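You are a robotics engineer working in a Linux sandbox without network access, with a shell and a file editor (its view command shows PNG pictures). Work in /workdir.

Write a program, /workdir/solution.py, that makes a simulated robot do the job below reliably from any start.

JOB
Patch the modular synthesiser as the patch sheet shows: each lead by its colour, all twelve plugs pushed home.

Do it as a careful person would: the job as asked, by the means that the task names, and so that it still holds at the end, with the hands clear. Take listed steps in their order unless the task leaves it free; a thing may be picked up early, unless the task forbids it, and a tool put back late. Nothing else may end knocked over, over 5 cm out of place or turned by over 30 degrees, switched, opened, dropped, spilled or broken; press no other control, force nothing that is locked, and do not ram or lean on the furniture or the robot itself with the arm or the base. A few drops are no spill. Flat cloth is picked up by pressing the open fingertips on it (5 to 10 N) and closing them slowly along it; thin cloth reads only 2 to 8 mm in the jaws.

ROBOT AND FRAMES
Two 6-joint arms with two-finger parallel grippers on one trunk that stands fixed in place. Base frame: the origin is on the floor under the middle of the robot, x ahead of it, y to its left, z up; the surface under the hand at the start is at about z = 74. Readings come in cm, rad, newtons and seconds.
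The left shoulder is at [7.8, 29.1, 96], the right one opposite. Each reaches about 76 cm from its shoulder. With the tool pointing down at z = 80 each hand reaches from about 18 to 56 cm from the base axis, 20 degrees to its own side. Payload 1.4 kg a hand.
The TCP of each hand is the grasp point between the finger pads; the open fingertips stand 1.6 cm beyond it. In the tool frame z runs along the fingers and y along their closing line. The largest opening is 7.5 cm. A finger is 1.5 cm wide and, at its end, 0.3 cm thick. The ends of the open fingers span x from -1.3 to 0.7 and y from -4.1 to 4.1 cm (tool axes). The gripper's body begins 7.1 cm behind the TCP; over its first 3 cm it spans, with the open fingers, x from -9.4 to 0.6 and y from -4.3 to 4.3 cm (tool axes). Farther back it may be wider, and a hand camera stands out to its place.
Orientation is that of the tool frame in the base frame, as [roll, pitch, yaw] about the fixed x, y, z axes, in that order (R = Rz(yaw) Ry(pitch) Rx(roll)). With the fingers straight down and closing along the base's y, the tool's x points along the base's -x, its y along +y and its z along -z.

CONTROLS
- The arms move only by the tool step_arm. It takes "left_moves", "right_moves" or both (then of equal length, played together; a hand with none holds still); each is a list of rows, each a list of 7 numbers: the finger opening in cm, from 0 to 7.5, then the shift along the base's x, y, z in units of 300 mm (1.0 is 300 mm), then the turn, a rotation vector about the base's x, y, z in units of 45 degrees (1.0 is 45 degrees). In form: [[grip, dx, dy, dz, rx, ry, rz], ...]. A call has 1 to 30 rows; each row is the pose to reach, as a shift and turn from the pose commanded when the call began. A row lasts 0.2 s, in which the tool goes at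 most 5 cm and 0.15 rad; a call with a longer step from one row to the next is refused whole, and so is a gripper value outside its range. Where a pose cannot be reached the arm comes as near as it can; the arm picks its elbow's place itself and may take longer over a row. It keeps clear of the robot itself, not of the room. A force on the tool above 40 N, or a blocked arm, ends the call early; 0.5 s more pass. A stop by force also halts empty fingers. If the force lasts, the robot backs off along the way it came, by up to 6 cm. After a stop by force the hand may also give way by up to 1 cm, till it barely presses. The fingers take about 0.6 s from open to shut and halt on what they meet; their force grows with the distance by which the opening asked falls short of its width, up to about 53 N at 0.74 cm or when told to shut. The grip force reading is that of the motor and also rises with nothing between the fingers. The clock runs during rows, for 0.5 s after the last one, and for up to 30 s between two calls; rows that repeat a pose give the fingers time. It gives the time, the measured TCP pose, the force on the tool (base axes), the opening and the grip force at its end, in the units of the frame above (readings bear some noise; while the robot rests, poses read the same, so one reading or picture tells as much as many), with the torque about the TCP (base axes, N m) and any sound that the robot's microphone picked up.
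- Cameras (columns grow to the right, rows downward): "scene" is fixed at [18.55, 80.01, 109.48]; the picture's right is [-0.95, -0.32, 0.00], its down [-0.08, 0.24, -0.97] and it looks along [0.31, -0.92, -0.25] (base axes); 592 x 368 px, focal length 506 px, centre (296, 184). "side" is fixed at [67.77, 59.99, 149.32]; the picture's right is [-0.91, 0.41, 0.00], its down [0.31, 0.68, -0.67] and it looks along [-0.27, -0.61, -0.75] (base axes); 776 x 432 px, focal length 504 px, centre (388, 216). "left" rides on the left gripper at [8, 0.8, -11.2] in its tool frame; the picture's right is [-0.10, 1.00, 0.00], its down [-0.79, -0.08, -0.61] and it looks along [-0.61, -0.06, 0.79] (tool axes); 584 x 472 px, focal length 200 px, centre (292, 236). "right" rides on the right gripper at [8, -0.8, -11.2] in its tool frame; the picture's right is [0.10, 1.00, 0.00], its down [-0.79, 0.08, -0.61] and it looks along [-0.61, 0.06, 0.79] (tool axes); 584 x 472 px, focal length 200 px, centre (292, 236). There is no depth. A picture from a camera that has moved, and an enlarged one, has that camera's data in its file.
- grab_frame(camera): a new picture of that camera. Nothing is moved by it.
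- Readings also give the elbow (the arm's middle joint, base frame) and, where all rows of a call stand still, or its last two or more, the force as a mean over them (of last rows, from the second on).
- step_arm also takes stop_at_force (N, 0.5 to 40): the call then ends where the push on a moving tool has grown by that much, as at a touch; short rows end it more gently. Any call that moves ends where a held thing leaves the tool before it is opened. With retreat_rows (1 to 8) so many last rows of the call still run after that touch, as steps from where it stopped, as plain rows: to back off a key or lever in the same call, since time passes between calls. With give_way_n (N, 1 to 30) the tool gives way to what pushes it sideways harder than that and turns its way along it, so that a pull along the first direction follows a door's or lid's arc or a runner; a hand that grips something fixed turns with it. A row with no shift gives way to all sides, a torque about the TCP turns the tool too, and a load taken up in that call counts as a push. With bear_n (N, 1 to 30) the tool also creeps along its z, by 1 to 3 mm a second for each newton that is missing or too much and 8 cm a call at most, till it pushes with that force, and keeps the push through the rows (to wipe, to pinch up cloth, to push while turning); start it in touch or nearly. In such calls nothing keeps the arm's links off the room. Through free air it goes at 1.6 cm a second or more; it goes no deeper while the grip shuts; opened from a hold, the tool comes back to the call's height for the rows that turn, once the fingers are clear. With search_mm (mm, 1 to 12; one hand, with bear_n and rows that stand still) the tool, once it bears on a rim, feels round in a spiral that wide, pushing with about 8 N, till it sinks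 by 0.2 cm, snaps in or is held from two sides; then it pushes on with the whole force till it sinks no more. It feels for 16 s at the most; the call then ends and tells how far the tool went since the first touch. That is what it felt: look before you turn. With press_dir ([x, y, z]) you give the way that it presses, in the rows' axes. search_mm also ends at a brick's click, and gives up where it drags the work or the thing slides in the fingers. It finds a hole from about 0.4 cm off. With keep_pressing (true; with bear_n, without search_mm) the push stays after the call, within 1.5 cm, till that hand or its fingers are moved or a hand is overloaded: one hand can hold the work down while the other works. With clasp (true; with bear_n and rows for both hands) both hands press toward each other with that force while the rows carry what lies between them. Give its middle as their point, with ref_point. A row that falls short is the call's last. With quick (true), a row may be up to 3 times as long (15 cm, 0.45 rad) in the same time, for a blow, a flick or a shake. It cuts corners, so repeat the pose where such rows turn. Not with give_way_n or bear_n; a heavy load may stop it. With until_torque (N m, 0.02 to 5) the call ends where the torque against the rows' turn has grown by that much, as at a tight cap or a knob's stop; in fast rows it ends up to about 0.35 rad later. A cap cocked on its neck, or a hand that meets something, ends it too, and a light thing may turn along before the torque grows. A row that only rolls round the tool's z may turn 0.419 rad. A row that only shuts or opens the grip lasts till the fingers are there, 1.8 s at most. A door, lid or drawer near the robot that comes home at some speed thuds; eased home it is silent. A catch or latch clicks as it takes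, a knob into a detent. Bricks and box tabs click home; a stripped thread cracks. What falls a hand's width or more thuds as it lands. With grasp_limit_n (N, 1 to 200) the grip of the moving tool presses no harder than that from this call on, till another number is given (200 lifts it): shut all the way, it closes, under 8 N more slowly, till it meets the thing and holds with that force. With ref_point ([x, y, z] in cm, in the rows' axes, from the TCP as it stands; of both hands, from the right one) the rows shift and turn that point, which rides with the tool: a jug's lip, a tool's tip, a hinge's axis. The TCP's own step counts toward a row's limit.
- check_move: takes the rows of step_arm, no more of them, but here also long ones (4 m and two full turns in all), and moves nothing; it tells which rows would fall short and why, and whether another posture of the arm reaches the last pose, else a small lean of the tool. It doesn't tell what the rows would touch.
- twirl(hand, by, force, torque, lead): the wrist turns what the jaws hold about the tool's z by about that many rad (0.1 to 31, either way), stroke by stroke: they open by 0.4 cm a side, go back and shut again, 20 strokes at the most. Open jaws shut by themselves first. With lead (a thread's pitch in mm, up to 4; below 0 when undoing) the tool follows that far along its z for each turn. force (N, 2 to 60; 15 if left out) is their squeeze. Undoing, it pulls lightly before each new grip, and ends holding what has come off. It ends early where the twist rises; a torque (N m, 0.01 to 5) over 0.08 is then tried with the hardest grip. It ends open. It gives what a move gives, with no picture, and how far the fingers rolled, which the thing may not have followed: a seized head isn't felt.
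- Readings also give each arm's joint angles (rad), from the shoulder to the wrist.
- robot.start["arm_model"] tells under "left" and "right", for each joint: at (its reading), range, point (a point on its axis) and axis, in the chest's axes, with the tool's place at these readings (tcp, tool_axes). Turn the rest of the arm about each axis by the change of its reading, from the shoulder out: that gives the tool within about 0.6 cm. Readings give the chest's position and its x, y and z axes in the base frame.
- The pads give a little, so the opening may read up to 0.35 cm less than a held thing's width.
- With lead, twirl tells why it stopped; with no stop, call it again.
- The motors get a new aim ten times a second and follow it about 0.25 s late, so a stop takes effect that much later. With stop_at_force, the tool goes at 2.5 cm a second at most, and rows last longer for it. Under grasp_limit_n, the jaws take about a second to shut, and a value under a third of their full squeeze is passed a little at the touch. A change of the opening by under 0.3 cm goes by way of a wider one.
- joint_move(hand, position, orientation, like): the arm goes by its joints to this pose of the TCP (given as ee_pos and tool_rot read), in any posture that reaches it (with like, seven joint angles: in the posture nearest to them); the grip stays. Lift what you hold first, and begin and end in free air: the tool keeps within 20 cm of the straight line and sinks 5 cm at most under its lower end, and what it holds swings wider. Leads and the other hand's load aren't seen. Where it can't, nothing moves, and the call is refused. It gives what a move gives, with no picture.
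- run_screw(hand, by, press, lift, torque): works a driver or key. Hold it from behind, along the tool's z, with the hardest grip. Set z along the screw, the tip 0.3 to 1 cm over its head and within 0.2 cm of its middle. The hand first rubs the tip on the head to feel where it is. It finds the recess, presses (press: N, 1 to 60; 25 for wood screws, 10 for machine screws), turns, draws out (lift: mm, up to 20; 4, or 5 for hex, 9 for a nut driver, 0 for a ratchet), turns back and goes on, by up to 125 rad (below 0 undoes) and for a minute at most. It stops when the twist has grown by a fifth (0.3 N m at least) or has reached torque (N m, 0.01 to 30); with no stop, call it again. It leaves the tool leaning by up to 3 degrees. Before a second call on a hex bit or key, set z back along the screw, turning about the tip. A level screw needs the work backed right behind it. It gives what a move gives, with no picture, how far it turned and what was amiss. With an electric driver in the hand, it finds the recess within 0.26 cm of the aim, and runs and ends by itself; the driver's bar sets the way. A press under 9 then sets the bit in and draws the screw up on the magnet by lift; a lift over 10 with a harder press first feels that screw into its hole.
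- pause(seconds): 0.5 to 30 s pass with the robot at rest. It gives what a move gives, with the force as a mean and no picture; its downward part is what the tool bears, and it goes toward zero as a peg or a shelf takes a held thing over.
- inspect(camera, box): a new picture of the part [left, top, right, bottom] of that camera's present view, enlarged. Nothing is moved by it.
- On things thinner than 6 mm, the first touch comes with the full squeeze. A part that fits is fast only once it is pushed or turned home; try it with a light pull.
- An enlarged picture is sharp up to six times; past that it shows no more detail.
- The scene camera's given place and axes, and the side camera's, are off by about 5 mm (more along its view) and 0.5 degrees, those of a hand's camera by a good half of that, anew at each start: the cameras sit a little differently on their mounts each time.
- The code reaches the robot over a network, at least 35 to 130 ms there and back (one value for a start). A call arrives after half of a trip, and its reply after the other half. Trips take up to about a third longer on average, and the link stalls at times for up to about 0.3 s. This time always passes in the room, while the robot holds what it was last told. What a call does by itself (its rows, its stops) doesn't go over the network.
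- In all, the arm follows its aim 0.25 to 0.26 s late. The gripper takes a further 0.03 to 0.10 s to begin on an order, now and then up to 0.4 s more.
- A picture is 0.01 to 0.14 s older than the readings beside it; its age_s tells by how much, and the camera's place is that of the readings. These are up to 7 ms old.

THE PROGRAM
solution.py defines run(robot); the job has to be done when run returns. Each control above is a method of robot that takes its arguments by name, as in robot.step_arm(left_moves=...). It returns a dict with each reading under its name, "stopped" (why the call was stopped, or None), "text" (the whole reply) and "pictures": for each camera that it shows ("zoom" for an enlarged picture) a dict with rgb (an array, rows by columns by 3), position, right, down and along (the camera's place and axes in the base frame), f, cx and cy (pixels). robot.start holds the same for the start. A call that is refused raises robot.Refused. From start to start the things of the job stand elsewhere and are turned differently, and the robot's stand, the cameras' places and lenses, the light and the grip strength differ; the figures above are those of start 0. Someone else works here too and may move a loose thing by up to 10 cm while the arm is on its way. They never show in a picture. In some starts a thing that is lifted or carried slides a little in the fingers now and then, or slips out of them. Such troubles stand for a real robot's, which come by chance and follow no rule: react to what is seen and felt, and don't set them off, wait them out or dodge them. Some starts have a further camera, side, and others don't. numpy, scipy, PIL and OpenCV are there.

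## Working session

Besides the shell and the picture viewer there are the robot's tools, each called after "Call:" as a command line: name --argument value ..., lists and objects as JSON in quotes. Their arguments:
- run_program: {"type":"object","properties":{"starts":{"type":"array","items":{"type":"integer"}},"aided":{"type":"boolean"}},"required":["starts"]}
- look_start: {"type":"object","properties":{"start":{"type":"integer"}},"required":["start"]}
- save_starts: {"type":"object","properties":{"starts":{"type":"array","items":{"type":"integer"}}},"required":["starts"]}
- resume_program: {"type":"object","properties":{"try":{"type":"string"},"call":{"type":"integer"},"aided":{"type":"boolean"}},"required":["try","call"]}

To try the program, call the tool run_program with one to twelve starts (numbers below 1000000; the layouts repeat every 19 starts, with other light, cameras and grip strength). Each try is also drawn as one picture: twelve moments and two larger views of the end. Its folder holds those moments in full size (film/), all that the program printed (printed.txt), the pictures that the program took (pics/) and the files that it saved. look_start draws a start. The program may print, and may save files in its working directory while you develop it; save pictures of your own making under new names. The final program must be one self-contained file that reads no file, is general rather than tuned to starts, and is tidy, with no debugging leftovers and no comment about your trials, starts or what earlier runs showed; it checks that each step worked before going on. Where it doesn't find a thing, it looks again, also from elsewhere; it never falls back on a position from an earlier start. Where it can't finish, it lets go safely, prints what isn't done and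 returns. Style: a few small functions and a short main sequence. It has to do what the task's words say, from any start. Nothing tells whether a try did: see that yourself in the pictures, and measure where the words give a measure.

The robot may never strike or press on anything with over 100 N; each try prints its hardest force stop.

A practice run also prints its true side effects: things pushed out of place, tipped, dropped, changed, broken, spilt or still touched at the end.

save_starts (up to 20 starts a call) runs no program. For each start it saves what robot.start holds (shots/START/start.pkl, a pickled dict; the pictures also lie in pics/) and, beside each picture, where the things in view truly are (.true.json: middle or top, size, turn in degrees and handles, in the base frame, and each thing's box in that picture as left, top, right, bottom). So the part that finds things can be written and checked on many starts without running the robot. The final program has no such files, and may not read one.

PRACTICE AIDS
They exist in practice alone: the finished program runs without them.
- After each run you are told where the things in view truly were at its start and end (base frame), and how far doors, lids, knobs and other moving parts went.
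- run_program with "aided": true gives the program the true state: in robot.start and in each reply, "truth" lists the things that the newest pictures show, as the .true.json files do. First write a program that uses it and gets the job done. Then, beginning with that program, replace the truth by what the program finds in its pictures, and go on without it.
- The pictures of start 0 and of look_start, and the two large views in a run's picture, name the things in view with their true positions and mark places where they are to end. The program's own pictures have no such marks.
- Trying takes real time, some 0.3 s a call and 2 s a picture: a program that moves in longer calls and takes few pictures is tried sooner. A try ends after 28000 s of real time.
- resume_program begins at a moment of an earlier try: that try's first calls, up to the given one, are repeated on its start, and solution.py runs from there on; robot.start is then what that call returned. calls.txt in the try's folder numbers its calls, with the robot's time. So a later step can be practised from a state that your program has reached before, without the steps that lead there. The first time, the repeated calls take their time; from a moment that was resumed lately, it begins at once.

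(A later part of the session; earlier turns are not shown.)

```bash
cd /workdir && cat src/b_plug.py src/c_arm.py
```

```text
# ---------------------------------------------------------------- seeing plugs

# Where a plug's outline is looked at: six points on the front face, then a pair on the sides at each z.
OUTLINE_Z = np.repeat([0.75, 0.55, 0.35, 0.1, -0.15, -0.4, -0.7, -1.0, -1.4, -1.8, -2.0, -2.25, -2.7, -3.1], 2)
WHOLE = np.ones(6 + len(OUTLINE_Z), bool)
BESIDE_JAWS = np.r_[WHOLE[:6], abs(OUTLINE_Z + 0.5) > 0.8]


@dataclass
class Fit:
    """A plug's pose, the covariance of its twist, and how well each point of its outline fits, from 0 to 1."""
    plug: Pose
    covariance: np.ndarray
    fitting: np.ndarray

    def shows(self, points):
        return self.fitting.sum() >= points and self.fitting[:6].sum() >= 1.8

    def merit(self):
        """How well the outline fits, less for a loose plug that would point up, sink into the ground or float."""
        pin = self.plug.R[:, 2]
        afloat = self.plug.p[2] - ground_under(self.plug.p) - resting_height(pin)
        return self.fitting.sum() - 10 * max(pin[2], 0) - min(max(-2 * afloat, afloat), 3)


def colour_mask(picture, colour):
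    """How surely each pixel has a lead's colour, from 0 to 1."""
    hue = LEADS[colour][0]
    hsv = cv2.cvtColor(blur(picture.rgb.astype(np.float32), 0.7) / np.float32(picture.white), cv2.COLOR_RGB2HSV)
    off = abs((hsv[..., 0] - hue + 180) % 360 - 180)
    saturation = hsv[..., 1] * np.interp(hsv[..., 2], (0, 25, 70, 160, 220), (0, 0.8, 0.92, 0.97, 1.3))
    ramp = (0.42, 0.7) if colour == "orange" else (0.3, 0.52) if hue < 60 else (0.22, 0.42)  # wood is a pale orange
    mask = np.clip(((11 if hue < 60 else 22) - off) / 4 + 0.5, 0, 1) * np.float32(np.interp(saturation, ramp, (0, 1)))
    highlight = cv2.getStructuringElement(cv2.MORPH_ELLIPSE, (3 + 2 * int(min(picture.f, 1200) / 160),) * 2)
    return np.where(hsv[..., 2] > 110, cv2.morphologyEx(mask, cv2.MORPH_CLOSE, highlight), mask)


def plug_outline(plug, eye):
    """Points on plugs' outlines as seen from `eye`, and the outward way at each."""
    pin, view = plug.R[..., None, :, 2], unit(plug.p - eye)[..., None, :]
    slant, across = dot(pin, view)[..., None], unit(np.cross(pin, view))
    away, ahead = np.cross(across, pin) * np.sign(slant), unit(pin - slant * view)
    sine, rounding = np.outer([0.52, 0.7, 0.86], [1, -1]).reshape(-1, 1), 0.12
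    cosine = np.sqrt(1 - sine ** 2)
    face_out = unit(sine * abs(slant) * across + cosine * ahead)
    face = (FACE - rounding) * pin + (PLUG_RADIUS - rounding) * (sine * across - cosine * away) + rounding * face_out
    z = OUTLINE_Z[:, None]
    radius = np.interp(z, *PLUG_PROFILE)
    taper = (radius - np.interp(z - 0.01, *PLUG_PROFILE)) / 0.01
    cosine = np.minimum(taper * abs(slant) / np.sqrt(1.0001 - slant ** 2), 0.9)
    radial = np.resize([1, -1], z.shape) * np.sqrt(1 - cosine ** 2) * across + cosine * away
    return (plug.p[..., None, :] + np.concatenate([face, z * pin + radius * radial], -2),
            np.concatenate([face_out, unit(radial - taper * pin)], -2))


def outline_contrast(picture, mask, plugs, gap):
    """How much higher the mask is `gap` inside the plugs' outlines than outside, at each point of them."""
    points, outward = plug_outline(plugs, picture.pose.p)
    return sample(mask, picture.pixels(points - gap * outward)) - sample(mask, picture.pixels(points + gap * outward))


def ground_under(points):
    return np.where(box_distance(points * [1, 1, 0], *CASE) < 0.5, 0, TABLE)


def resting_height(pins):
    """How high above the ground plugs rest with their pins pointing these ways."""
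    sine = -pins[..., 2]
    cosine = np.sqrt(1.0001 - sine ** 2)
    return np.maximum(PLUG_RADIUS * cosine + 0.9 * abs(sine), 0.17 * cosine + (FACE + PIN_LENGTH) * sine)


def in_work_area(points):
    return ((points > [-32, -36, TABLE - 3]) & (points < [24, 36, 8])).all(-1)


def guess_plugs(picture, colour):
    """Rough poses of what may be plugs, the likeliest first. They are sought where the colour is thickest."""
    mask, eye = colour_mask(picture, colour), picture.pose.p
    thickness = blur(cv2.distanceTransform(np.uint8(mask > 0.6), cv2.DIST_L2, 5), 1.0)
    peaks = (thickness > picture.f / 170) & (thickness >= cv2.dilate(thickness, np.ones((9, 9), np.uint8)))
    pins = unit(heading(np.arange(24) * np.pi / 12) - np.array([0, 0.4, 1, 2.5])[:, None, None] * Z).reshape(-1, 3)
    soft, found = blur(mask, max(0.6, picture.f / 300)), []
    for ray, half_width in zip(picture.rays(np.argwhere(peaks)[:, ::-1] + 0.5), thickness[peaks]):
        by_size = PLUG_RADIUS * picture.f / (half_width + 0.7)
        depths = (np.array([[TABLE], [0]]) + resting_height(pins) - eye[2]) / min(ray[2], -1e-3)
        depths = np.vstack([depths, by_size + 0 * depths[0]])[..., None] + np.zeros(3)
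        places = eye + depths[..., None] * ray + np.array([-0.3, 0.2, 0.7])[:, None] * pins[:, None]
        some = in_work_area(places) & (abs(np.log(np.maximum(depths, 1) / by_size)) < 0.4)
        if some.any():
            plugs = pointing(places[some], np.broadcast_to(pins[:, None], places.shape)[some])
            contrast = outline_contrast(picture, soft, plugs, 0.22)
            parts = np.stack([part.mean(1) for part in np.split(contrast, [6, 22], 1)])
            afloat = abs(plugs.p[:, 2] - ground_under(plugs.p) - resting_height(plugs.R[..., 2]))
            end_on = abs(plugs.R[..., 2] @ unit(ray)) > 0.88
            scores = (parts.sum(0) + parts.min(0)) / 4 - 0.03 * afloat - end_on
            found.append((scores.max(), plugs[np.argmax(scores)]))
    guesses = []
    for score, plug in sorted(found, key=lambda item: -item[0]):
        if score > 0.42 and all(norm(np.cross(plug.p - other.p, unit(plug.p - eye))) > 2 for other in guesses):
            guesses.append(plug)
            plug.score = score  # DEV
            note('guess %s %.2f' % (colour, score), plug.p, plug.R[:, 2])  # DEV
    return guesses


def snap_outline(picture, mask, guess, prior, visible, twist):
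    """Draw a plug's outline, from `twist` of a guess on, to the edges of the masked colour."""
    smooth, scale = blur(picture.rgb.astype(np.float32), 0.8), picture.scale(guess.p)

    def pixels(twists):
        return picture.pixels(plug_outline(guess.twisted(twists), picture.pose.p)[0])

    for reach in np.maximum(2, np.round(np.array([0.3, 0.15, 0.07, 0.04]) * scale)):
        points, outward = plug_outline(guess.twisted(twist), picture.pose.p)
        inward = unit(picture.pixels(points - 0.01 * outward) - picture.pixels(points))
        found, rise = nearest_edge(smooth, picture.pixels(points), inward, reach, mask)
        usable = visible & (rise > 3) & picture.shows(found, 3)
        twist, covariance, errors = robust_fit(lambda t: dot(pixels(t) - found, inward), twist, prior,
                                               usable * 0.15, max(0.7, reach / 4))
    return Fit(guess.twisted(twist), covariance, usable * np.exp(-0.5 * (errors / (0.5 + 0.012 * scale)) ** 2))


def fit_plug(picture, colour, guess, prior, visible=WHOLE):
    """Fit a plug's outline near a guess whose twist has the covariance `prior`."""
    mask, scale, inverse = colour_mask(picture, colour), picture.scale(guess.p), np.linalg.inv(prior)

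    def score(twists, sigma):
        contrast = outline_contrast(picture, blur(mask, max(sigma * scale, 0.7)), guess.twisted(twists), 1.3 * sigma)
        return contrast @ np.where(visible, 1, 0.3) + contrast[:, :6].sum(1) - 0.2 * dot(twists @ inverse, twists)

    fit = snap_outline(picture, mask, guess, prior, visible, random_search(score, prior, np.geomspace(0.2, 0.07, 5)))
    fitlog(picture, colour, guess, prior, fit)  # DEV
    return fit


def fit_loose_plug(picture, colour, guess, doubt=0.15):
    """Fit a plug at whichever slant to the view suits best; one that lies flat, within `doubt`, is preferred."""
    eye, mask = picture.pose.p, colour_mask(picture, colour)
    first = fit_plug(picture, colour, guess, spread(0.2, 0.3, 1.5, guess.p - eye))
    view, pin = unit(first.plug.p - eye), first.plug.R[:, 2]
    ahead, face = unit(pin - (pin @ view) * view), first.plug.p + FACE * pin
    fits = [(0, first)]
    for slant in np.radians([-50, -22, 22, 50]):
        pin = np.cos(slant) * ahead + np.sin(slant) * view
        fit = snap_outline(picture, mask, pointing(face - FACE * pin, pin), spread(0.25, 0.3, 2, view), WHOLE, np.zeros(6))
        fits.append((0, fit))
    for ground in (TABLE, 0):
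        pin = unit(ahead - ahead[2] / min(view[2], -0.05) * view)
        flat = pointing(face + (ground + PLUG_RADIUS - face[2]) / min(view[2], -0.05) * view - FACE * pin, pin)
        if norm(flat.p - first.plug.p) < 6 and ground_under(flat.p) == ground:
            fit = snap_outline(picture, mask, flat, np.diag([0.015, 0.015, 0.3, 2, 2, doubt]) ** 2, WHOLE, np.zeros(6))
            fits.append((4 - abs(fit.plug.R[2, 2]) / 0.05 - abs(fit.plug.p[2] - flat.p[2]) / (2 * doubt), fit))
    note('   starts', ' '.join('%.0f(%.2f,%.1f)' % (m + f.merit(), f.plug.R[2, 2], f.plug.p[2]) for m, f in fits))  # DEV
    best = max(fits, key=lambda item: item[0] + item[1].merit())[1]
    fitlog(picture, colour, guess, None, best)  # DEV
    return best


def spread(angle, shift, depth=0.0, view=Z):
    """A twist's covariance: `angle` and `shift` every way, and `depth` more along `view`."""
    covariance = np.diag([angle] * 3 + [shift] * 3) ** 2
    covariance[3:, 3:] += depth ** 2 * np.outer(unit(view), unit(view))
    return covariance


def held_spread(tool, plug):
    """The covariance of a held plug's twist: it may have slid and turned between the jaws, but hardly across them."""
    closing = tool.R[:, 1]
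    covariance = spread(0.025, 0.25, 0.25, plug.R[:, 2])
    covariance[:3, :3] += 0.06 ** 2 * np.outer(closing, closing)
    return covariance


# ---------------------------------------------------------------- the arms

class Trouble(Exception):
    """A step did not work."""


def gravity_torques(points, axes, tool):
    """Roughly what the arm's weight puts on its second to fifth joint, in N m."""
    masses = ((1.4, points[..., 1:3, :].mean(-2), 2), (1.0, points[..., 2:4, :].mean(-2), 3),
              (0.9, points[..., 4, :], 4), (0.7, tool.p - 7 * tool.R[..., 2], 6))
    return np.stack([sum(0.098 * kg * dot(axes[..., j, :], np.cross(Z, centre - points[..., j, :]))
                         for kg, centre, link in masses if link > j) for j in range(1, 5)], -1)


class Arm:
    """One arm, moved in the synth frame.

    The motors' readings are off by joint offsets, sag and a shift, and the camera sits askew on its mount. A Kalman
    filter learns these errors from each picture of the panel; its last six values take what is left, and fade as the
    arm moves.
    """
    OFFSETS, SAG, SHIFT, MOUNT, REST = slice(0, 6), slice(6, 10), slice(10, 13), slice(13, 19), slice(19, 25)
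    PRIOR = np.repeat([0.04, 0.002, 0.01, 1.2, 0.006, 0.25, 0.004, 0.12], [6, 3, 1, 3, 3, 3, 3, 3])

    def __init__(self, rig, hand):
        self.rig, self.hand = rig, hand
        self.lens = Picture.of(rig.robot.start["pictures"][hand])
        self.mount = self.reading().inverse() @ self.lens.pose
        self.errors, self.doubt = np.zeros(len(self.PRIOR)), np.diag(self.PRIOR ** 2)
        self.opening, self.aim, self.looks, self.grip = 7.5, self.joints(), 0, None

    def reading(self):
        return Pose(np.array(self.rig.state[f"{self.hand}_ee_pos"]),
                    Rotation.from_euler("xyz", self.rig.state[f"{self.hand}_tool_rot"]).as_matrix())

    def joints(self):
        return joint_angles(self.hand, self.reading())

    def width(self):
        return self.rig.state[f"{self.hand}_gripper_width"]

    def joint_errors(self, q):
        sag = self.errors[self.SAG] * gravity_torques(*arm_chain(self.hand, q))
        return self.errors[self.OFFSETS] + sag @ np.eye(6)[1:5]

    def tool_error(self):
        return self.errors[self.REST] + np.r_[0, 0, 0, self.errors[self.SHIFT]]

    def pose(self, q=None):
        """The tool's true pose at these joint readings (by default the present ones)."""
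        q = self.joints() if q is None else q
        return self.rig.synth.inverse() @ arm_chain(self.hand, q + self.joint_errors(q))[2].twisted(self.tool_error())

    def joints_for(self, tool):
        """What the joints read when the tool truly is at these poses."""
        q = joint_angles(self.hand, (self.rig.synth @ tool).twisted(-self.tool_error()))
        return q - self.joint_errors(q - self.errors[self.OFFSETS])

    def camera(self, tool=None):
        return (tool or self.pose()) @ self.mount.twisted(self.errors[self.MOUNT])

    def error_slopes(self):
        """How each error twists the camera."""
        q = self.joints()
        points, axes, tool = arm_chain(self.hand, q + self.joint_errors(q))
        lens = (tool @ self.mount).p
        joints = np.hstack([axes, np.cross(axes, lens - points)]).T
        rest = np.eye(6)
        rest[3:, :3] = np.cross(np.eye(3), lens - tool.p).T
        slopes = [joints, joints[:, 1:5] * gravity_torques(points, axes, tool), np.eye(6)[:, 3:],
                  np.kron(np.eye(2), tool.R), rest]
        return np.kron(np.eye(2), self.rig.synth.R.T) @ np.hstack(slopes)

    def zoom(self, at=None, radius=None):
        picture = self.rig.photograph(self.hand, replace(self.lens, pose=self.camera()), at, radius)
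        relog(replace(picture, pose=self.camera()), '')  # DEV
        return replace(picture, pose=self.camera())

    def look(self):
        """A picture, and whether the panel was found in it; the arm's errors are learnt from that."""
        picture, slopes = self.zoom(), self.error_slopes()
        expected = slopes @ self.doubt @ slopes.T
        found = picture.pose.p[2] > 2.5 and locate_camera(picture, expected + spread(0.002, 0.05))
        if found:
            gain = self.doubt @ slopes.T @ np.linalg.inv(expected + 4 * found[1] + 1e-8 * np.eye(6))
            self.errors += gain @ found[0]
            self.doubt -= gain @ slopes @ self.doubt
            self.doubt = (self.doubt + self.doubt.T) / 2
            self.looks += 1
            picture.pose = self.camera()
        if found and picture.pose.p[2] > 15:
            picture.white = self.lens.white = grey_tint(picture)
        relog(picture, 'located' if found else 'UNLOCATED')  # DEV
        return picture, bool(found)

    def play(self, rows, opening=None, **options):
        """Play rows of joint angles; tells why the call was stopped, if it was."""
        self.opening = self.opening if opening is None else opening
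        twists = arm_chain(self.hand, self.aim)[2].twist_to(arm_chain(self.hand, np.array(rows))[2])
        moves = np.column_stack([np.full(len(rows), self.opening), twists[:, 3:] / 30, twists[:, :3] / (np.pi / 4)])
        before = self.reading()
        self.rig.state = self.rig.robot.step_arm(**{f"{self.hand}_moves": moves.tolist()}, **options)
        stopped = self.rig.state["stopped"]
        self.rig.snaps += "snap" in str(self.rig.state.get("heard"))
        self.aim = self.joints() if stopped else rows[-1]
        moved = before.twist_to(self.reading())
        fade = np.ones(len(self.PRIOR))
        fade[self.REST] = np.exp(-norm(moved[:3]) / 0.8 - norm(moved[3:]) / 20 - 0.01)
        self.errors *= fade
        self.doubt = self.doubt * np.outer(fade, fade) + np.diag((1 - fade ** 2) * self.PRIOR ** 2)
        played(self, len(rows))  # DEV
        return stopped

    def steer(self, aims, speed=4.0, hold=0, **options):
        """Lead the aim through these joint angles, by `speed` cm a row at most, and keep it for `hold` rows."""
        aims = np.vstack([self.aim, aims])
        fine = np.vstack([np.linspace(a, b, 10, endpoint=False) for a, b in zip(aims, aims[1:])] + [aims[-1]])
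        tools = arm_chain(self.hand, fine)[2]
        steps = tools[:-1].twist_to(tools[1:])
        times = np.r_[0, np.cumsum(np.maximum(norm(steps[:, :3]) / 0.135, norm(steps[:, 3:]) / speed) + 1e-6)]
        ticks = np.r_[np.linspace(0, times[-1], int(np.ceil(times[-1])) + 1)[1:], [times[-1]] * hold]
        rows = np.column_stack([np.interp(ticks, times, angles) for angles in fine.T])
        for part in np.array_split(rows, (len(rows) + 19) // 20):
            stopped = self.play(part, **options)
            if stopped:
                return stopped
        return None

    def follow(self, path, speed=4.0, **options):
        """Go through joint angles, aiming ahead of each joint by what its friction holds it back."""
        path = np.vstack([self.joints(), path])
        ahead = [np.clip(self.aim - path[0], -SLACK, SLACK)]
        for move in np.diff(path, axis=0):
            ahead.append(np.where(abs(move) > 0.0015, SLACK * np.sign(move), ahead[-1]))
        stopped = self.steer((path + ahead)[1:], speed, **options)
        if stopped:
            raise Trouble(f"the {self.hand} arm was stopped on its way")

    def rest(self):
        """Wait till the arm stands still in free air; what it then lags beyond friction is an error of the aim."""
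        limit = 1.6 * SLACK + 0.005
        for _ in range(2):
            if (abs(self.aim - self.joints()) > limit).any():
                note('  rest', 1e3 * (self.aim - self.joints()))  # DEV
                self.play([self.aim])
        self.aim = self.joints() + np.clip(self.aim - self.joints(), -limit, limit)

    def move(self, *goals, speed=2.0, **options):
        """Go straight from pose to pose."""
        path = []
        for start, goal in zip((self.pose(),) + goals, goals):
            twist = start.twist_to(goal)
            shares = np.linspace(0, 1, 2 + int(norm(twist[3:]) / 2.5 + norm(twist[:3]) / 0.2))[1:]
            path.extend(self.joints_for(start.twisted(np.outer(shares, twist))))
        self.follow(np.clip(path, JOINT_LOW, JOINT_HIGH), speed, **options)

    def settle(self, goal, tolerance=0.1, tries=3):
        """Go to a nearby pose and correct until the fingertips rest within `tolerance` of their place."""
        def miss():
            return norm((self.pose().outer(FINGERTIP[None]) - goal.outer(FINGERTIP[None]))[0] * [1, 1, 0.6])

        self.move(goal, speed=1.5, hold=1)
        for k in range(tries):
            if miss() < tolerance:
                break
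            error, lag = self.joints_for(goal) - self.joints(), self.aim - self.joints()
            ahead = np.sign(error) * np.maximum(lag * np.sign(error), SLACK)
            self.play([self.joints() + np.where(abs(error) > 0.25 * SLACK, error + ahead, lag / 2)])
        note('settle', k, '%.2f' % miss(), self.pose().twist_to(goal)[3:], np.degrees(self.pose().twist_to(goal)[:3]))  # DEV

    def pushing_aim(self, tool, force):
        """The aim with which the soft joints hold the tool at a pose while it pushes down with `force`."""
        q = self.joints_for(tool)
        points, axes, at = arm_chain(self.hand, q)
        return q - force * np.cross(axes, at.outer(FINGERTIP[None]) - points)[..., 2] / STIFFNESS

    def set_opening(self, opening):
        self.play([self.aim], opening)
        return self.width()


class Rig:
    """The robot, its last readings, and what is known of the synth."""

    def __init__(self, robot):
        self.robot, self.state = robot, robot.start
        self.synth = None  # its pose in the base frame
        self.fixed = None  # the name of the fixed camera that found it, and its view
        self.seated = {}  # jack: the colour of the plug in it
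        self.arms = [Arm(self, hand) for hand in HANDS]
        self.busy = None  # the arm that is over the table
        self.clutter = np.zeros((0, 3))  # places on the table where leads lie
        self.snaps = self.failures = 0
        self.random = np.random.default_rng(0)

    def jacks_of(self, colour):
        return [jack for jack, held in self.seated.items() if held == colour]

    def photograph(self, camera, view, at=None, radius=None):
        """A picture from a camera whose whole `view` is known, enlarged to show `radius` around the point `at`."""
        if at is None:
            reply = self.robot.grab_frame(camera=camera)
        else:
            half = view.size * np.clip(radius * view.scale(at) / view.size.min(), 1 / 12, 1 / 2)
            middle = np.clip(view.pixels(at[None])[0], half, view.size - half)
            box = [int(round(edge)) for edge in (*(middle - half), *(middle + half))]
            reply = self.robot.inspect(camera=camera, box=box)
        self.state = {**self.state, **reply}
        data = reply["pictures"][camera if at is None else "zoom"]
        tapped(reply); keep(camera, replace(Picture.of(data), pose=view.pose, white=view.white))  # DEV
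        return replace(Picture.of(data), pose=view.pose, white=view.white)
```

```bash
cd /workdir && cat src/d_plan.py src/e_find.py
```

```text
# ---------------------------------------------------------------- planning

OPEN = 2.2  # the jaws' opening around a plug
ARCH = 11.0  # how high a plugged lead stands over the panel
TIPS = 12


def gripper_spheres(hand, opening):
    """Spheres (x, y, z, radius) that outline the gripper in the tool frame; the first TIPS are on its fingertips.

    An open fingertip has a radius below zero, as it may rest on what a plug lies on.
    """
    spheres = [(x, side * (gap / 2 + 0.3), 1.6, radius) for gap, radius in ((1.1, 0), (opening, -0.3))
               for x in (-0.45, 0.7) for side in (1, -1)]
    for z in (0.5, -0.6, -1.6, -2.6, -3.6, -4.8, -6):
        back = np.interp(z, (-4.8, -3.1, 1.6), (-9.5, -5, -0.45))
        thickness = np.interp(z, (-5.3, -1, 1.6), (2.1, 0.65, 0.3))
        spheres += [(x, side * (opening / 2 + thickness), z, 0)
                    for x in np.linspace(back, 0.7, 2 + int(-back / 2)) for side in (1, -1)]
    spheres += [(*point, 0.2) for point in grid(np.linspace(-9.4, 0.6, 5), np.linspace(-4.3, 4.3, 4), [-7.1])]
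    spheres += [(*point, 0.2) for point in grid([-9.4, -4.4, 0.6], [-4.3, 4.3], [-10])]
    spheres += [(-4.4, 0, -12, 3.3), (-4.4, 0, -17, 6)]
    side = 0.8 if hand == "left" else -0.8
    return np.float32(spheres + [(1.5, side, -11.2, 0.7), (4.5, side, -11.2, 0.7), (8, side, -11.2, 1.6)])


def room_distance(rig, points, stand=18.0, spare=None):
    """How far points are from the table, the synth and its plugs (but the one in `spare`), and the things around."""
    points = np.float32(points)
    boxes = [CASE, ((3.2, -20.5, -9), (5, 20.5, 1.6)), ((-14, -36, -9), (11, -27, -2.5))]
    boxes += [(JACKS[jack] - 0.65, JACKS[jack] + [0.65, 0.65, 4.0]) for jack in rig.seated if jack != spare]
    in_base = np.float32(rig.synth.outer(points.reshape(-1, 3))).reshape(points.shape)
    in_base[..., 1] = abs(in_base[..., 1])
    return np.min([points[..., 2] - TABLE, 0.94 * (stand - points[..., 0]) + 0.34 * (points[..., 2] - TABLE),
                   box_distance(in_base, (-20, -1, 76), (17.5, 45.5, 86)), box_distance(in_base, (-2, 23, 76), (14, 37, 125)),
                   *(box_distance(points, *box) for box in boxes)], 0)


def clearances(arm, tools, opening=OPEN, **room):
    """How far each sphere of the gripper is from the room, at each pose."""
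    spheres = gripper_spheres(arm.hand, opening)
    return room_distance(arm.rig, tools.outer(spheres[:, :3]), **room) - spheres[:, 3]


def brushing(arm, tools):
    """How deep the gripper is among the plugged leads' arches, at each pose."""
    spheres = gripper_spheres(arm.hand, OPEN)[::-3]
    points, depth = np.float32(tools.outer(spheres[:, :3])), np.zeros(tools.p.shape[:-1])
    for colour in set(arm.rig.seated.values()):
        ends = np.array([JACKS[jack] for jack, held in arm.rig.seated.items() if held == colour])
        if len(ends) == 2:
            inside = spheres[:, 3] - box_distance(points, ends.min(0) - [2, 2, 0], ends.max(0) + [2, 2, ARCH])
            depth += np.clip(inside, 0, 2).mean(-1)
    return depth


def plan_way(arm, goal, tether=None, stand=18.0):
    """Joint angles that lead to a tool pose, clear of the room; a tether (place, length) keeps the fingertips near."""
    start, end = arm.joints(), np.clip(arm.joints_for(goal), JOINT_LOW, JOINT_HIGH)
    offsets = np.vstack([grid([0, -5], [0], [0, 3, 7, 12, 18]), [-10, 0, 3]])
    first, last = (np.clip(arm.joints_for(pose.shifted(offsets)), JOINT_LOW, JOINT_HIGH) for pose in (arm.pose(), goal))
    ways = np.array([[start, a, b, end] for a in first for b in last])
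    along = np.concatenate([np.linspace(ways[:, k], ways[:, k + 1], count, axis=1) for k, count in enumerate((4, 12, 4))], 1)
    tools = arm.pose(along.reshape(-1, 6))
    tools = Pose(tools.p.reshape(len(ways), -1, 3), tools.R.reshape(len(ways), -1, 3, 3))
    costs = norm(np.diff(tools.p, axis=1)).sum(1) / 25 + 1.5 * brushing(arm, tools).sum(1)
    if tether:
        costs += 2 * np.maximum(norm(tools.p - tether[0]).max(1) - tether[1], 0)
    best = np.inf, None
    for k in np.argsort(costs):
        if costs[k] < best[0]:
            room = clearances(arm, tools[k], arm.opening, stand=stand).min(1)
            wanted = np.minimum(np.minimum(room[0] + 0.4 * norm(tools.p[k] - tools.p[k, 0]), 3.5),
                                room[-1] + 0.4 * norm(tools.p[k] - tools.p[k, -1]))
            best = min(best, (costs[k] + 3 * np.maximum(wanted - room, 0).max(), k))
    note('way', 'cost %.1f (%.1f)' % (best[0], costs[best[1]]), offsets[best[1] // len(offsets)], offsets[best[1] % len(offsets)])  # DEV
    return ways[best[1], 1:]


def within_reach(arm, tool, shift):
    """The tool pose shifted by as much of `shift` as the arm can reach, but by a third of it at least."""
    tools = tool.shifted(np.outer(np.linspace(1, 1 / 3, 9), shift))
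    return tools[np.argmax(np.minimum(joint_margin(arm.joints_for(tools)), -0.02))]


def tipped_to_reach(arm, tool):
    """Joint angles for a tool pose that is tipped forward as far as the arm needs to reach it."""
    side = heading(arm.joints_for(tool)[0] + np.pi / 2) @ arm.rig.synth.R
    q = arm.joints_for(tool.twisted(np.outer(np.arange(0, -1.8, -0.1), np.r_[side, 0, 0, 0])))
    return np.clip(q[np.argmax(np.minimum(q - JOINT_LOW, JOINT_HIGH - q)[:, :4].min(1).clip(max=0.15))], JOINT_LOW, JOINT_HIGH)


def plan_view(arm, targets, eye):
    """A tool pose from which the camera, about at `eye`, sees most of the targets past the gripper; and its merit."""
    rng, count = arm.rig.random, 5000
    q = rng.uniform(JOINT_LOW, JOINT_HIGH, (count, 6))
    toward = arm.rig.synth.outer(eye[None])[0] - SHOULDERS[arm.hand]
    q[:, :5] = q[:, :5] * [0, 0, 0, 0.65, 0.6] + [np.arctan2(toward[1], toward[0]), 0.5, 1.5, 0.5, 0]
    R = arm.rig.synth.R.T @ arm_chain(arm.hand, q)[2].R
    eyes = eye + rng.normal(0, [3, 5, 3], (count, 3))
    tools = Pose(eyes - R @ arm.mount.p, R)
    q = arm.joints_for(tools)
    tools, q, eyes = (values[joint_margin(q) > 0.05] for values in (tools, q, eyes))
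    if not len(q):
        return None, -np.inf
    blind = np.zeros(arm.lens.size[::-1], np.float32)
    outline = arm.lens.pixels(gripper_spheres(arm.hand, OPEN + 1)[:-5, :3], arm.mount)
    outline = np.vstack([outline, outline + [0, 400]])
    cv2.fillConvexPoly(blind, cv2.convexHull(np.int32(outline)), 1)

    def seen(points):
        pixels = arm.lens.pixels(points, arm.camera(tools))
        sight = points + np.array([0.05, 0.1, 0.2])[:, None, None, None] * (eyes[:, None] - points)
        unhidden = (box_distance(sight, *CASE) > 0).all(0)
        return (arm.lens.shows(pixels, 25) & (sample(blind, pixels) == 0) & unhidden).mean(1)

    merit = (10 * seen(targets) + 4 * np.minimum(seen(np.array(list(JACKS.values()))), 0.5)
             - norm(eyes - eye) / 8 - 0.4 * abs(q - arm.joints()).max(1))
    best = np.argsort(-merit)[:60]
    merit = merit[best] + np.minimum(clearances(arm, tools[best]).min(1) - 6, 0) - 5 * brushing(arm, tools[best])
    return tools[best[np.argmax(merit)]], merit.max()


@dataclass
class Grip:
    """A way to take a plug: its pose in the shut jaws, the tool's pose, the way back from there, and the opening."""
    arm: Arm
    plug: Pose
    held: Pose
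    tool: Pose
    back: np.ndarray
    opening: float
    merit: float


def held_plug(angle, depth):
    """A plug in the tool frame, at `angle` from the fingers toward the camera, their tips `depth` past its axis."""
    pin = np.stack([np.sin(angle), 0 * angle, np.cos(angle)], -1)
    side = np.cross(Y, pin)
    sunk = np.sign(angle) * (depth - 0.575 * abs(np.cos(angle)))
    return Pose(FINGERTIP + 0.15 * pin + sunk[..., None] * side, np.stack([side, Y + 0 * pin, pin], -1))


def spun(plug, rolls):
    return plug @ Pose(np.zeros((len(rolls), 3)), turn(np.outer(rolls, Z)))


def stand_behind(plug):
    """Where the patch sheet's stand may begin."""
    return max(18.0, plug.p[0] + 2.5)


def best_grip(arm, plug, angles, skew, bonus, spare=None):
    """The best grip on a plug, or None.

    It is sought over the roll about the plug, the plug's angle in the jaws (in the range `angles`, each worth
    bonus(angle)), the jaws' skew to the plug, the fingertips' depth, and a shift aside that keeps a finger off a wall.
    """
    rng, room = arm.rig.random, dict(spare=spare, stand=stand_behind(plug))
    low, high = np.array([[-4, 4], angles, [-skew, skew], [0.1 if skew else 0.25, 0.75], np.array([-1, 1]) * (0.25 + skew / 2)]).T
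    level = unit(np.cross(Z, plug.R[:, 2]))

    def grips(options):
        roll, angle, skews, depth, aside = options.T
        held = held_plug(angle, depth)
        lying = spun(plug, roll).shifted(np.outer(aside, level)) @ Pose(0 * Z, turn(np.outer(skews, X)))
        tools = lying @ held.inverse()
        return held, tools, unit(lying.R[..., 0] * np.sign(angle)[:, None] - tools.R[..., 2] + 0.5 * Z)

    def merits(options):
        _, tools, back = grips(options)
        _, angle, skews, depth, aside = options.T
        q, rise = arm.joints_for(tools), tools.shifted(2.5 * back)
        margin = np.minimum(joint_margin(q), joint_margin(arm.joints_for(rise)) + 0.05)
        gaps = clearances(arm, tools, OPEN + 2 * np.median(abs(skews)), **room)
        fault = (np.maximum(-gaps.min(1), 0) + 5 * np.maximum(-margin, 0)
                 + np.maximum(1.5 - room_distance(arm.rig, plug.p + 4 * back, **room), 0))
        return (bonus(angle) + 4 * np.minimum(margin, 0.2) + 2 * np.minimum(gaps[:, TIPS:].min(1), 0.7)
                + 4 * np.minimum(depth, 0.6) + 0.5 * depth - 1.5 * abs(skews) - 1.5 * abs(aside) - 10 * fault
                - abs(tools.R[:, 2, 1]) - 2 * brushing(arm, tools) - 0.1 * abs(q - arm.joints()).max(1)), fault

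    options = rng.uniform(low, high, (12000 if skew else 3000, 5))
    reach = joint_margin(joint_angles(arm.hand, arm.rig.synth @ grips(options)[1]))
    options = options[(reach > -0.06) & (bonus(options[:, 1]) > -9)][:500]
    if not len(options):
        return None
    for size in (0.2, 0.12, 0.07, 0.04, 0.02):
        best = options[np.argsort(-merits(options)[0])[:8]]
        nearby = best[rng.integers(len(best), size=130)] + size * rng.normal(0, [0.7, 0.8, 1, 1.2, 2], (130, 5))
        options = np.clip(np.vstack([best, nearby]), low, high)
    merit, fault = merits(options)
    k = np.argmax(merit)
    held, tool, back = (value[k] for value in grips(options))
    grip = Grip(arm, plug, held, tool, back, OPEN + 2 * abs(options[k, 2]), merit[k])
    grip.text = '%s phi%d tilt%d skew%d e%.2f aside%.2f gap%.2f fault%.2f m%.1f' % (arm.hand[0], np.degrees(options[k, 1]), np.degrees(np.arcsin(tool.R[2, 1])), np.degrees(options[k, 2]), options[k, 3], options[k, 4], clearances(arm, tool[None], grip.opening, **room)[0, TIPS:].min(), fault[k], merit[k])  # DEV
    return grip if fault[k] < (0.9 if skew else 0.05) else None


def best_seat(arm, held, jack):
    """The best of a held plug's poses when it is home in a jack, and its merit."""
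    plugs = spun(home_pose(jack), np.radians(np.arange(0, 360, 6)))
    tools = plugs @ held.inverse()
    ahead = unit(tools.R[..., 2] * [1, 1, 0])
    plugs, tools, ahead = (values[ahead[:, 0] > 0] for values in (plugs, tools, ahead))
    margin = np.min([joint_margin(arm.joints_for(tools.shifted(by))) for by in (0 * Z, 6 * Z, -4 * ahead)]
                    + [joint_margin(arm.pushing_aim(tools, 18)) + 0.1], 0)
    gap = clearances(arm, tools, spare=jack)[:, TIPS:].min(1)
    merit = 4 * np.minimum(margin, 0.2) + 2 * np.minimum(gap - 0.9, 0) - 2 * brushing(arm, tools) + 0.8 * ahead[:, 0]
    merit[(margin < 0.01) | (gap < 0.1)] = -10
    return plugs[np.argmax(merit)], merit.max()


def inserting_grips(arm, plugs, jack, spare=None):
    """For each plug, the best grip with which the arm can both take it and push it into the jack, or None."""
    angles = np.radians([25, 40, 52, 60, 66, 71, 75])
    worth = np.array([best_seat(arm, held_plug(angle, 0.55), jack)[1] for angle in angles])
    worth = np.where(worth > -10, worth - 3 * (angles - np.radians(48)) ** 2, -200)
    return [best_grip(arm, plug, angles[[0, -1]], 0, lambda angle: np.interp(angle, angles, worth), spare) for plug in plugs]


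def carrying_grip(arm, plug):
    return best_grip(arm, plug, (-2.6, 2.6), 0.7, lambda angle: -20.0 * (abs(angle) < 0.4))


def best_place(grip, other, length):
    """Where to lay a held plug so that it can be taken again for inserting, or None.

    It lies clear of other leads, and points away from the place `other` if its lead is plugged in there.
    """
    arm = grip.arm
    x, y, yaw = grid([-18, -16.5, -15, -13.5, -12, -3.3, -2.3], np.arange(-20, 21, 2), np.radians(np.arange(0, 360, 15))).T
    pins = heading(yaw)
    plugs = Pose(np.stack([x, y, np.where(x > -5, 0, TABLE) + PLUG_RADIUS], 1), np.stack([Z + 0 * pins, np.cross(pins, Z), pins], -1))
    if other is None:
        tail = plugs.p - (length + 2) * pins
        merit = -0.4 * np.maximum(abs(tail[:, 1]) - 20, 0) - 4 * abs(pins[:, 0])
    else:
        away = (plugs.p - other) * [1, 1, 0]
        merit = 6 * (dot(unit(away), pins) - 1) - 0.3 * abs(norm(away) - (length - 9)) - 3 * np.maximum(norm(away) - length + 6, 0)
    flip = Pose(0 * Z, turn(np.pi * Z * (grip.held.R[0, 2] < 0)))
    tools, again = plugs @ flip @ grip.held.inverse(), plugs @ held_plug(np.radians(66), 0.5).inverse()
    margin = np.minimum(*(joint_margin(arm.joints_for(poses)) for poses in (tools, again)))
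    some = np.flatnonzero(margin > 0.03)
    some = some[np.argsort(-merit[some])[:300]]
    merit = merit[some] + 4 * np.minimum(margin[some], 0.2)
    for poses in (tools[some], again[some]):
        merit += 6 * np.minimum(clearances(arm, poses)[:, TIPS:].min(1) - 0.5, 0) - 2 * brushing(arm, poses)
    merit += np.minimum(norm(plugs.p[some, None] - arm.rig.clutter).min(1, initial=9), 2.2)
    note('place', plugs.p[some[np.argmax(merit)]], pins[some[np.argmax(merit)]], '%.1f' % merit.max()) if len(some) else None  # DEV
    return (plugs @ flip)[some[np.argmax(merit)]] if len(some) else None


# ---------------------------------------------------------------- finding things

PARKED = np.array([0.8, 0, 1.55, 1.35, 0, 0])


def find_synth(rig):
    """Find the synth with a fixed camera, or check that it still stands where it was found."""
    for camera in (name for name in ("scene", "side") if name in rig.robot.start["pictures"]):
        view = Picture.of(rig.robot.grab_frame(camera=camera)["pictures"][camera])
        for rough in likely_synth_poses(view):
            seen = replace(view, pose=rough.inverse() @ view.pose)
            picture = rig.photograph(camera, seen, 0 * Z, 15)
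            found = locate_camera(picture, placement_doubt(picture))
            if found:
                seen.pose = seen.pose.twisted(found[0])
                seen.white = grey_tint(seen)
                synth = view.pose @ seen.pose.inverse()
                synth = flat_pose(*synth.p[:2], np.arctan2(synth.R[1, 0], synth.R[0, 0]))
                if not rig.synth or norm(synth.outer(20 * Y[None]) - rig.synth.outer(20 * Y[None]))[0] + norm(synth.p - rig.synth.p) > 1:
                    rig.synth = synth
                    note('SYNTH', synth.p, np.degrees(rotvec(synth.R)[2]))  # DEV
                rig.fixed = camera, seen
                return True
    return False


def go(arm, goal, **limits):
    """Bring an arm's tool to a pose in free air, after parking the other arm."""
    rig = arm.rig
    if rig.busy not in (None, arm):
        park(rig.busy)
    rig.busy = arm
    arm.follow(plan_way(arm, goal, **limits), hold=2)
    arm.rest()


def park(arm):
    q = PARKED * [1 if arm.hand == "left" else -1, 1, 1, 1, 1, 1]
    arm.follow(plan_way(arm, arm.pose(q)) if arm is arm.rig.busy else [q])
    arm.rig.busy = None


def survey(rig, targets, eye, arms):
    """Look at the targets from about `eye` with one of the arms; gives that arm and its picture."""
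    for _ in range(3):
        views = [(arm, *plan_view(arm, targets, eye)) for arm in arms]
        arm, tool, merit = max(views, key=lambda view: view[2] + 2 * (view[0] is rig.busy))
        note('survey', arm.hand, eye, ['%.1f' % v[2] for v in views], arm.camera(tool).p if tool else None)  # DEV
        if tool:
            arm.opening = OPEN
            go(arm, tool)
            picture, located = arm.look()
            if located:
                return arm, picture
            find_synth(rig)
        eye = eye * [0.8, 0.7, 1]
    raise Trouble("the hand's camera doesn't show the panel")


def fit_from_side(rig, colour, plug, covariance):
    """A plug's pose, improved by the fixed camera if that shows its front end."""
    camera, view = rig.fixed
    if view.shows(view.pixels(plug.p[None]), 10)[0]:
        fit = fit_plug(rig.photograph(camera, view, plug.p, 3), colour, plug, covariance)
        if fit.shows(6):
            return fit.plug
    return plug


def locate_plug(arm, colour, rough):
    """The pose of a loose plug that the hand's camera shows near a rough pose, or None."""
    picture = arm.zoom(rough.p, 4)
    fits = [fit_loose_plug(picture, colour, guess) for guess in guess_plugs(picture, colour)[:2]]
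    return min((fit.plug for fit in fits if fit.shows(17)), key=lambda plug: norm(plug.p - rough.p), default=None)


def note_clutter(rig, picture, colour):
    """Remember where the other leads lie on the table."""
    others = sum(colour_mask(picture, other) for other in LEADS if other != colour)
    rays = picture.rays(np.argwhere(others > 0.5)[:, ::-1] + 0.5)
    points = picture.pose.p + rays * (TABLE - picture.pose.p[2]) / np.minimum(rays[:, 2:], -1e-3)
    rig.clutter = np.unique(np.round(points[in_work_area(points)]), axis=0)


def find_loose_plugs(rig, colour):
    """Look before the synth and behind it, from ever other places, for the loose plugs of a lead."""
    plugged = rig.jacks_of(colour)
    for attempt in range(6):
        behind = attempt % 2 and (attempt > 1 or not plugged)
        targets = grid([10.5, 14, 18] if behind else np.arange(-23, 2, 3), np.arange(-24, 25, 4), [TABLE + 1])
        targets[box_distance(targets, *CASE) < 0, 2] = 1
        for jack in plugged:
            targets = targets[norm(targets - JACKS[jack]) < LEADS[colour][1] + 4]
        eye = np.array([2 if behind else -16, targets[:, 1].mean(), 26]) + rig.random.normal(0, [2, 5, 1]) * min(rig.failures + attempt // 2, 2)
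        arm, picture = survey(rig, targets, eye, rig.arms)
        if not behind:
            note_clutter(rig, picture, colour)
        guesses = [guess for guess in guess_plugs(picture, colour) if not any(
            norm(np.cross(JACKS[jack] + 1.5 * Z - guess.p, unit(guess.p - picture.pose.p))) < 1.6 for jack in plugged)]
        plugs = []
        for guess in guesses[:4]:
            plug = len(plugs) + len(plugged) < 2 and locate_plug(arm, colour, guess)
            if plug and all(norm(plug.p - place) > 2 for place in [p.p for p in plugs] + [JACKS[jack] + Z for jack in plugged]):
                plugs.append(plug)
                report(rig, colour, 'found', plug)  # DEV
        if plugs:
            return plugs
    raise Trouble(f"no loose {colour} plug is in view")


def height_in_jack(picture, jack, colour):
    """How far a picture shows the plug in a jack to stand above home, or None."""
    fit = fit_plug(picture, colour, home_pose(jack).shifted(0.2 * Z), np.diag([0.03, 0.03, 0.03, 0.08, 0.08, 0.35]) ** 2)
    return fit.plug.p[2] - FACE if fit.shows(12) else None


def plug_heights(rig):
    """How far each plugged plug stands above home; None for one that no view shows in its jack."""
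    heights = dict.fromkeys(rig.seated)
    for attempt in range(6):
        doubtful = [jack for jack, height in heights.items() if height is None or (attempt < 3 and height > LOOSE)]
        if not doubtful:
            break
        targets = np.array([JACKS[jack] + Z for jack in doubtful])
        first = targets[rig.random.integers(len(targets))]
        eye = np.array([-20, (first if attempt else targets.mean(0))[1], 17]) + rig.random.normal(0, [2, 4, 2]) * min(attempt, 2)
        arm, _ = survey(rig, targets, eye, rig.arms)
        while doubtful:
            middle = np.array([-1.5, JACKS[doubtful[0]][1], 1])
            picture = arm.zoom(middle, 6.5)
            for jack in [jack for jack in doubtful if abs(JACKS[jack][1] - middle[1]) < 5.5]:
                doubtful.remove(jack)
                seen = [h for h in (heights[jack], height_in_jack(picture, jack, rig.seated[jack])) if h is not None]
                heights[jack] = min(seen, default=None)
        note('heights', {j: h and round(float(h), 2) for j, h in heights.items()})  # DEV
    return heights
```

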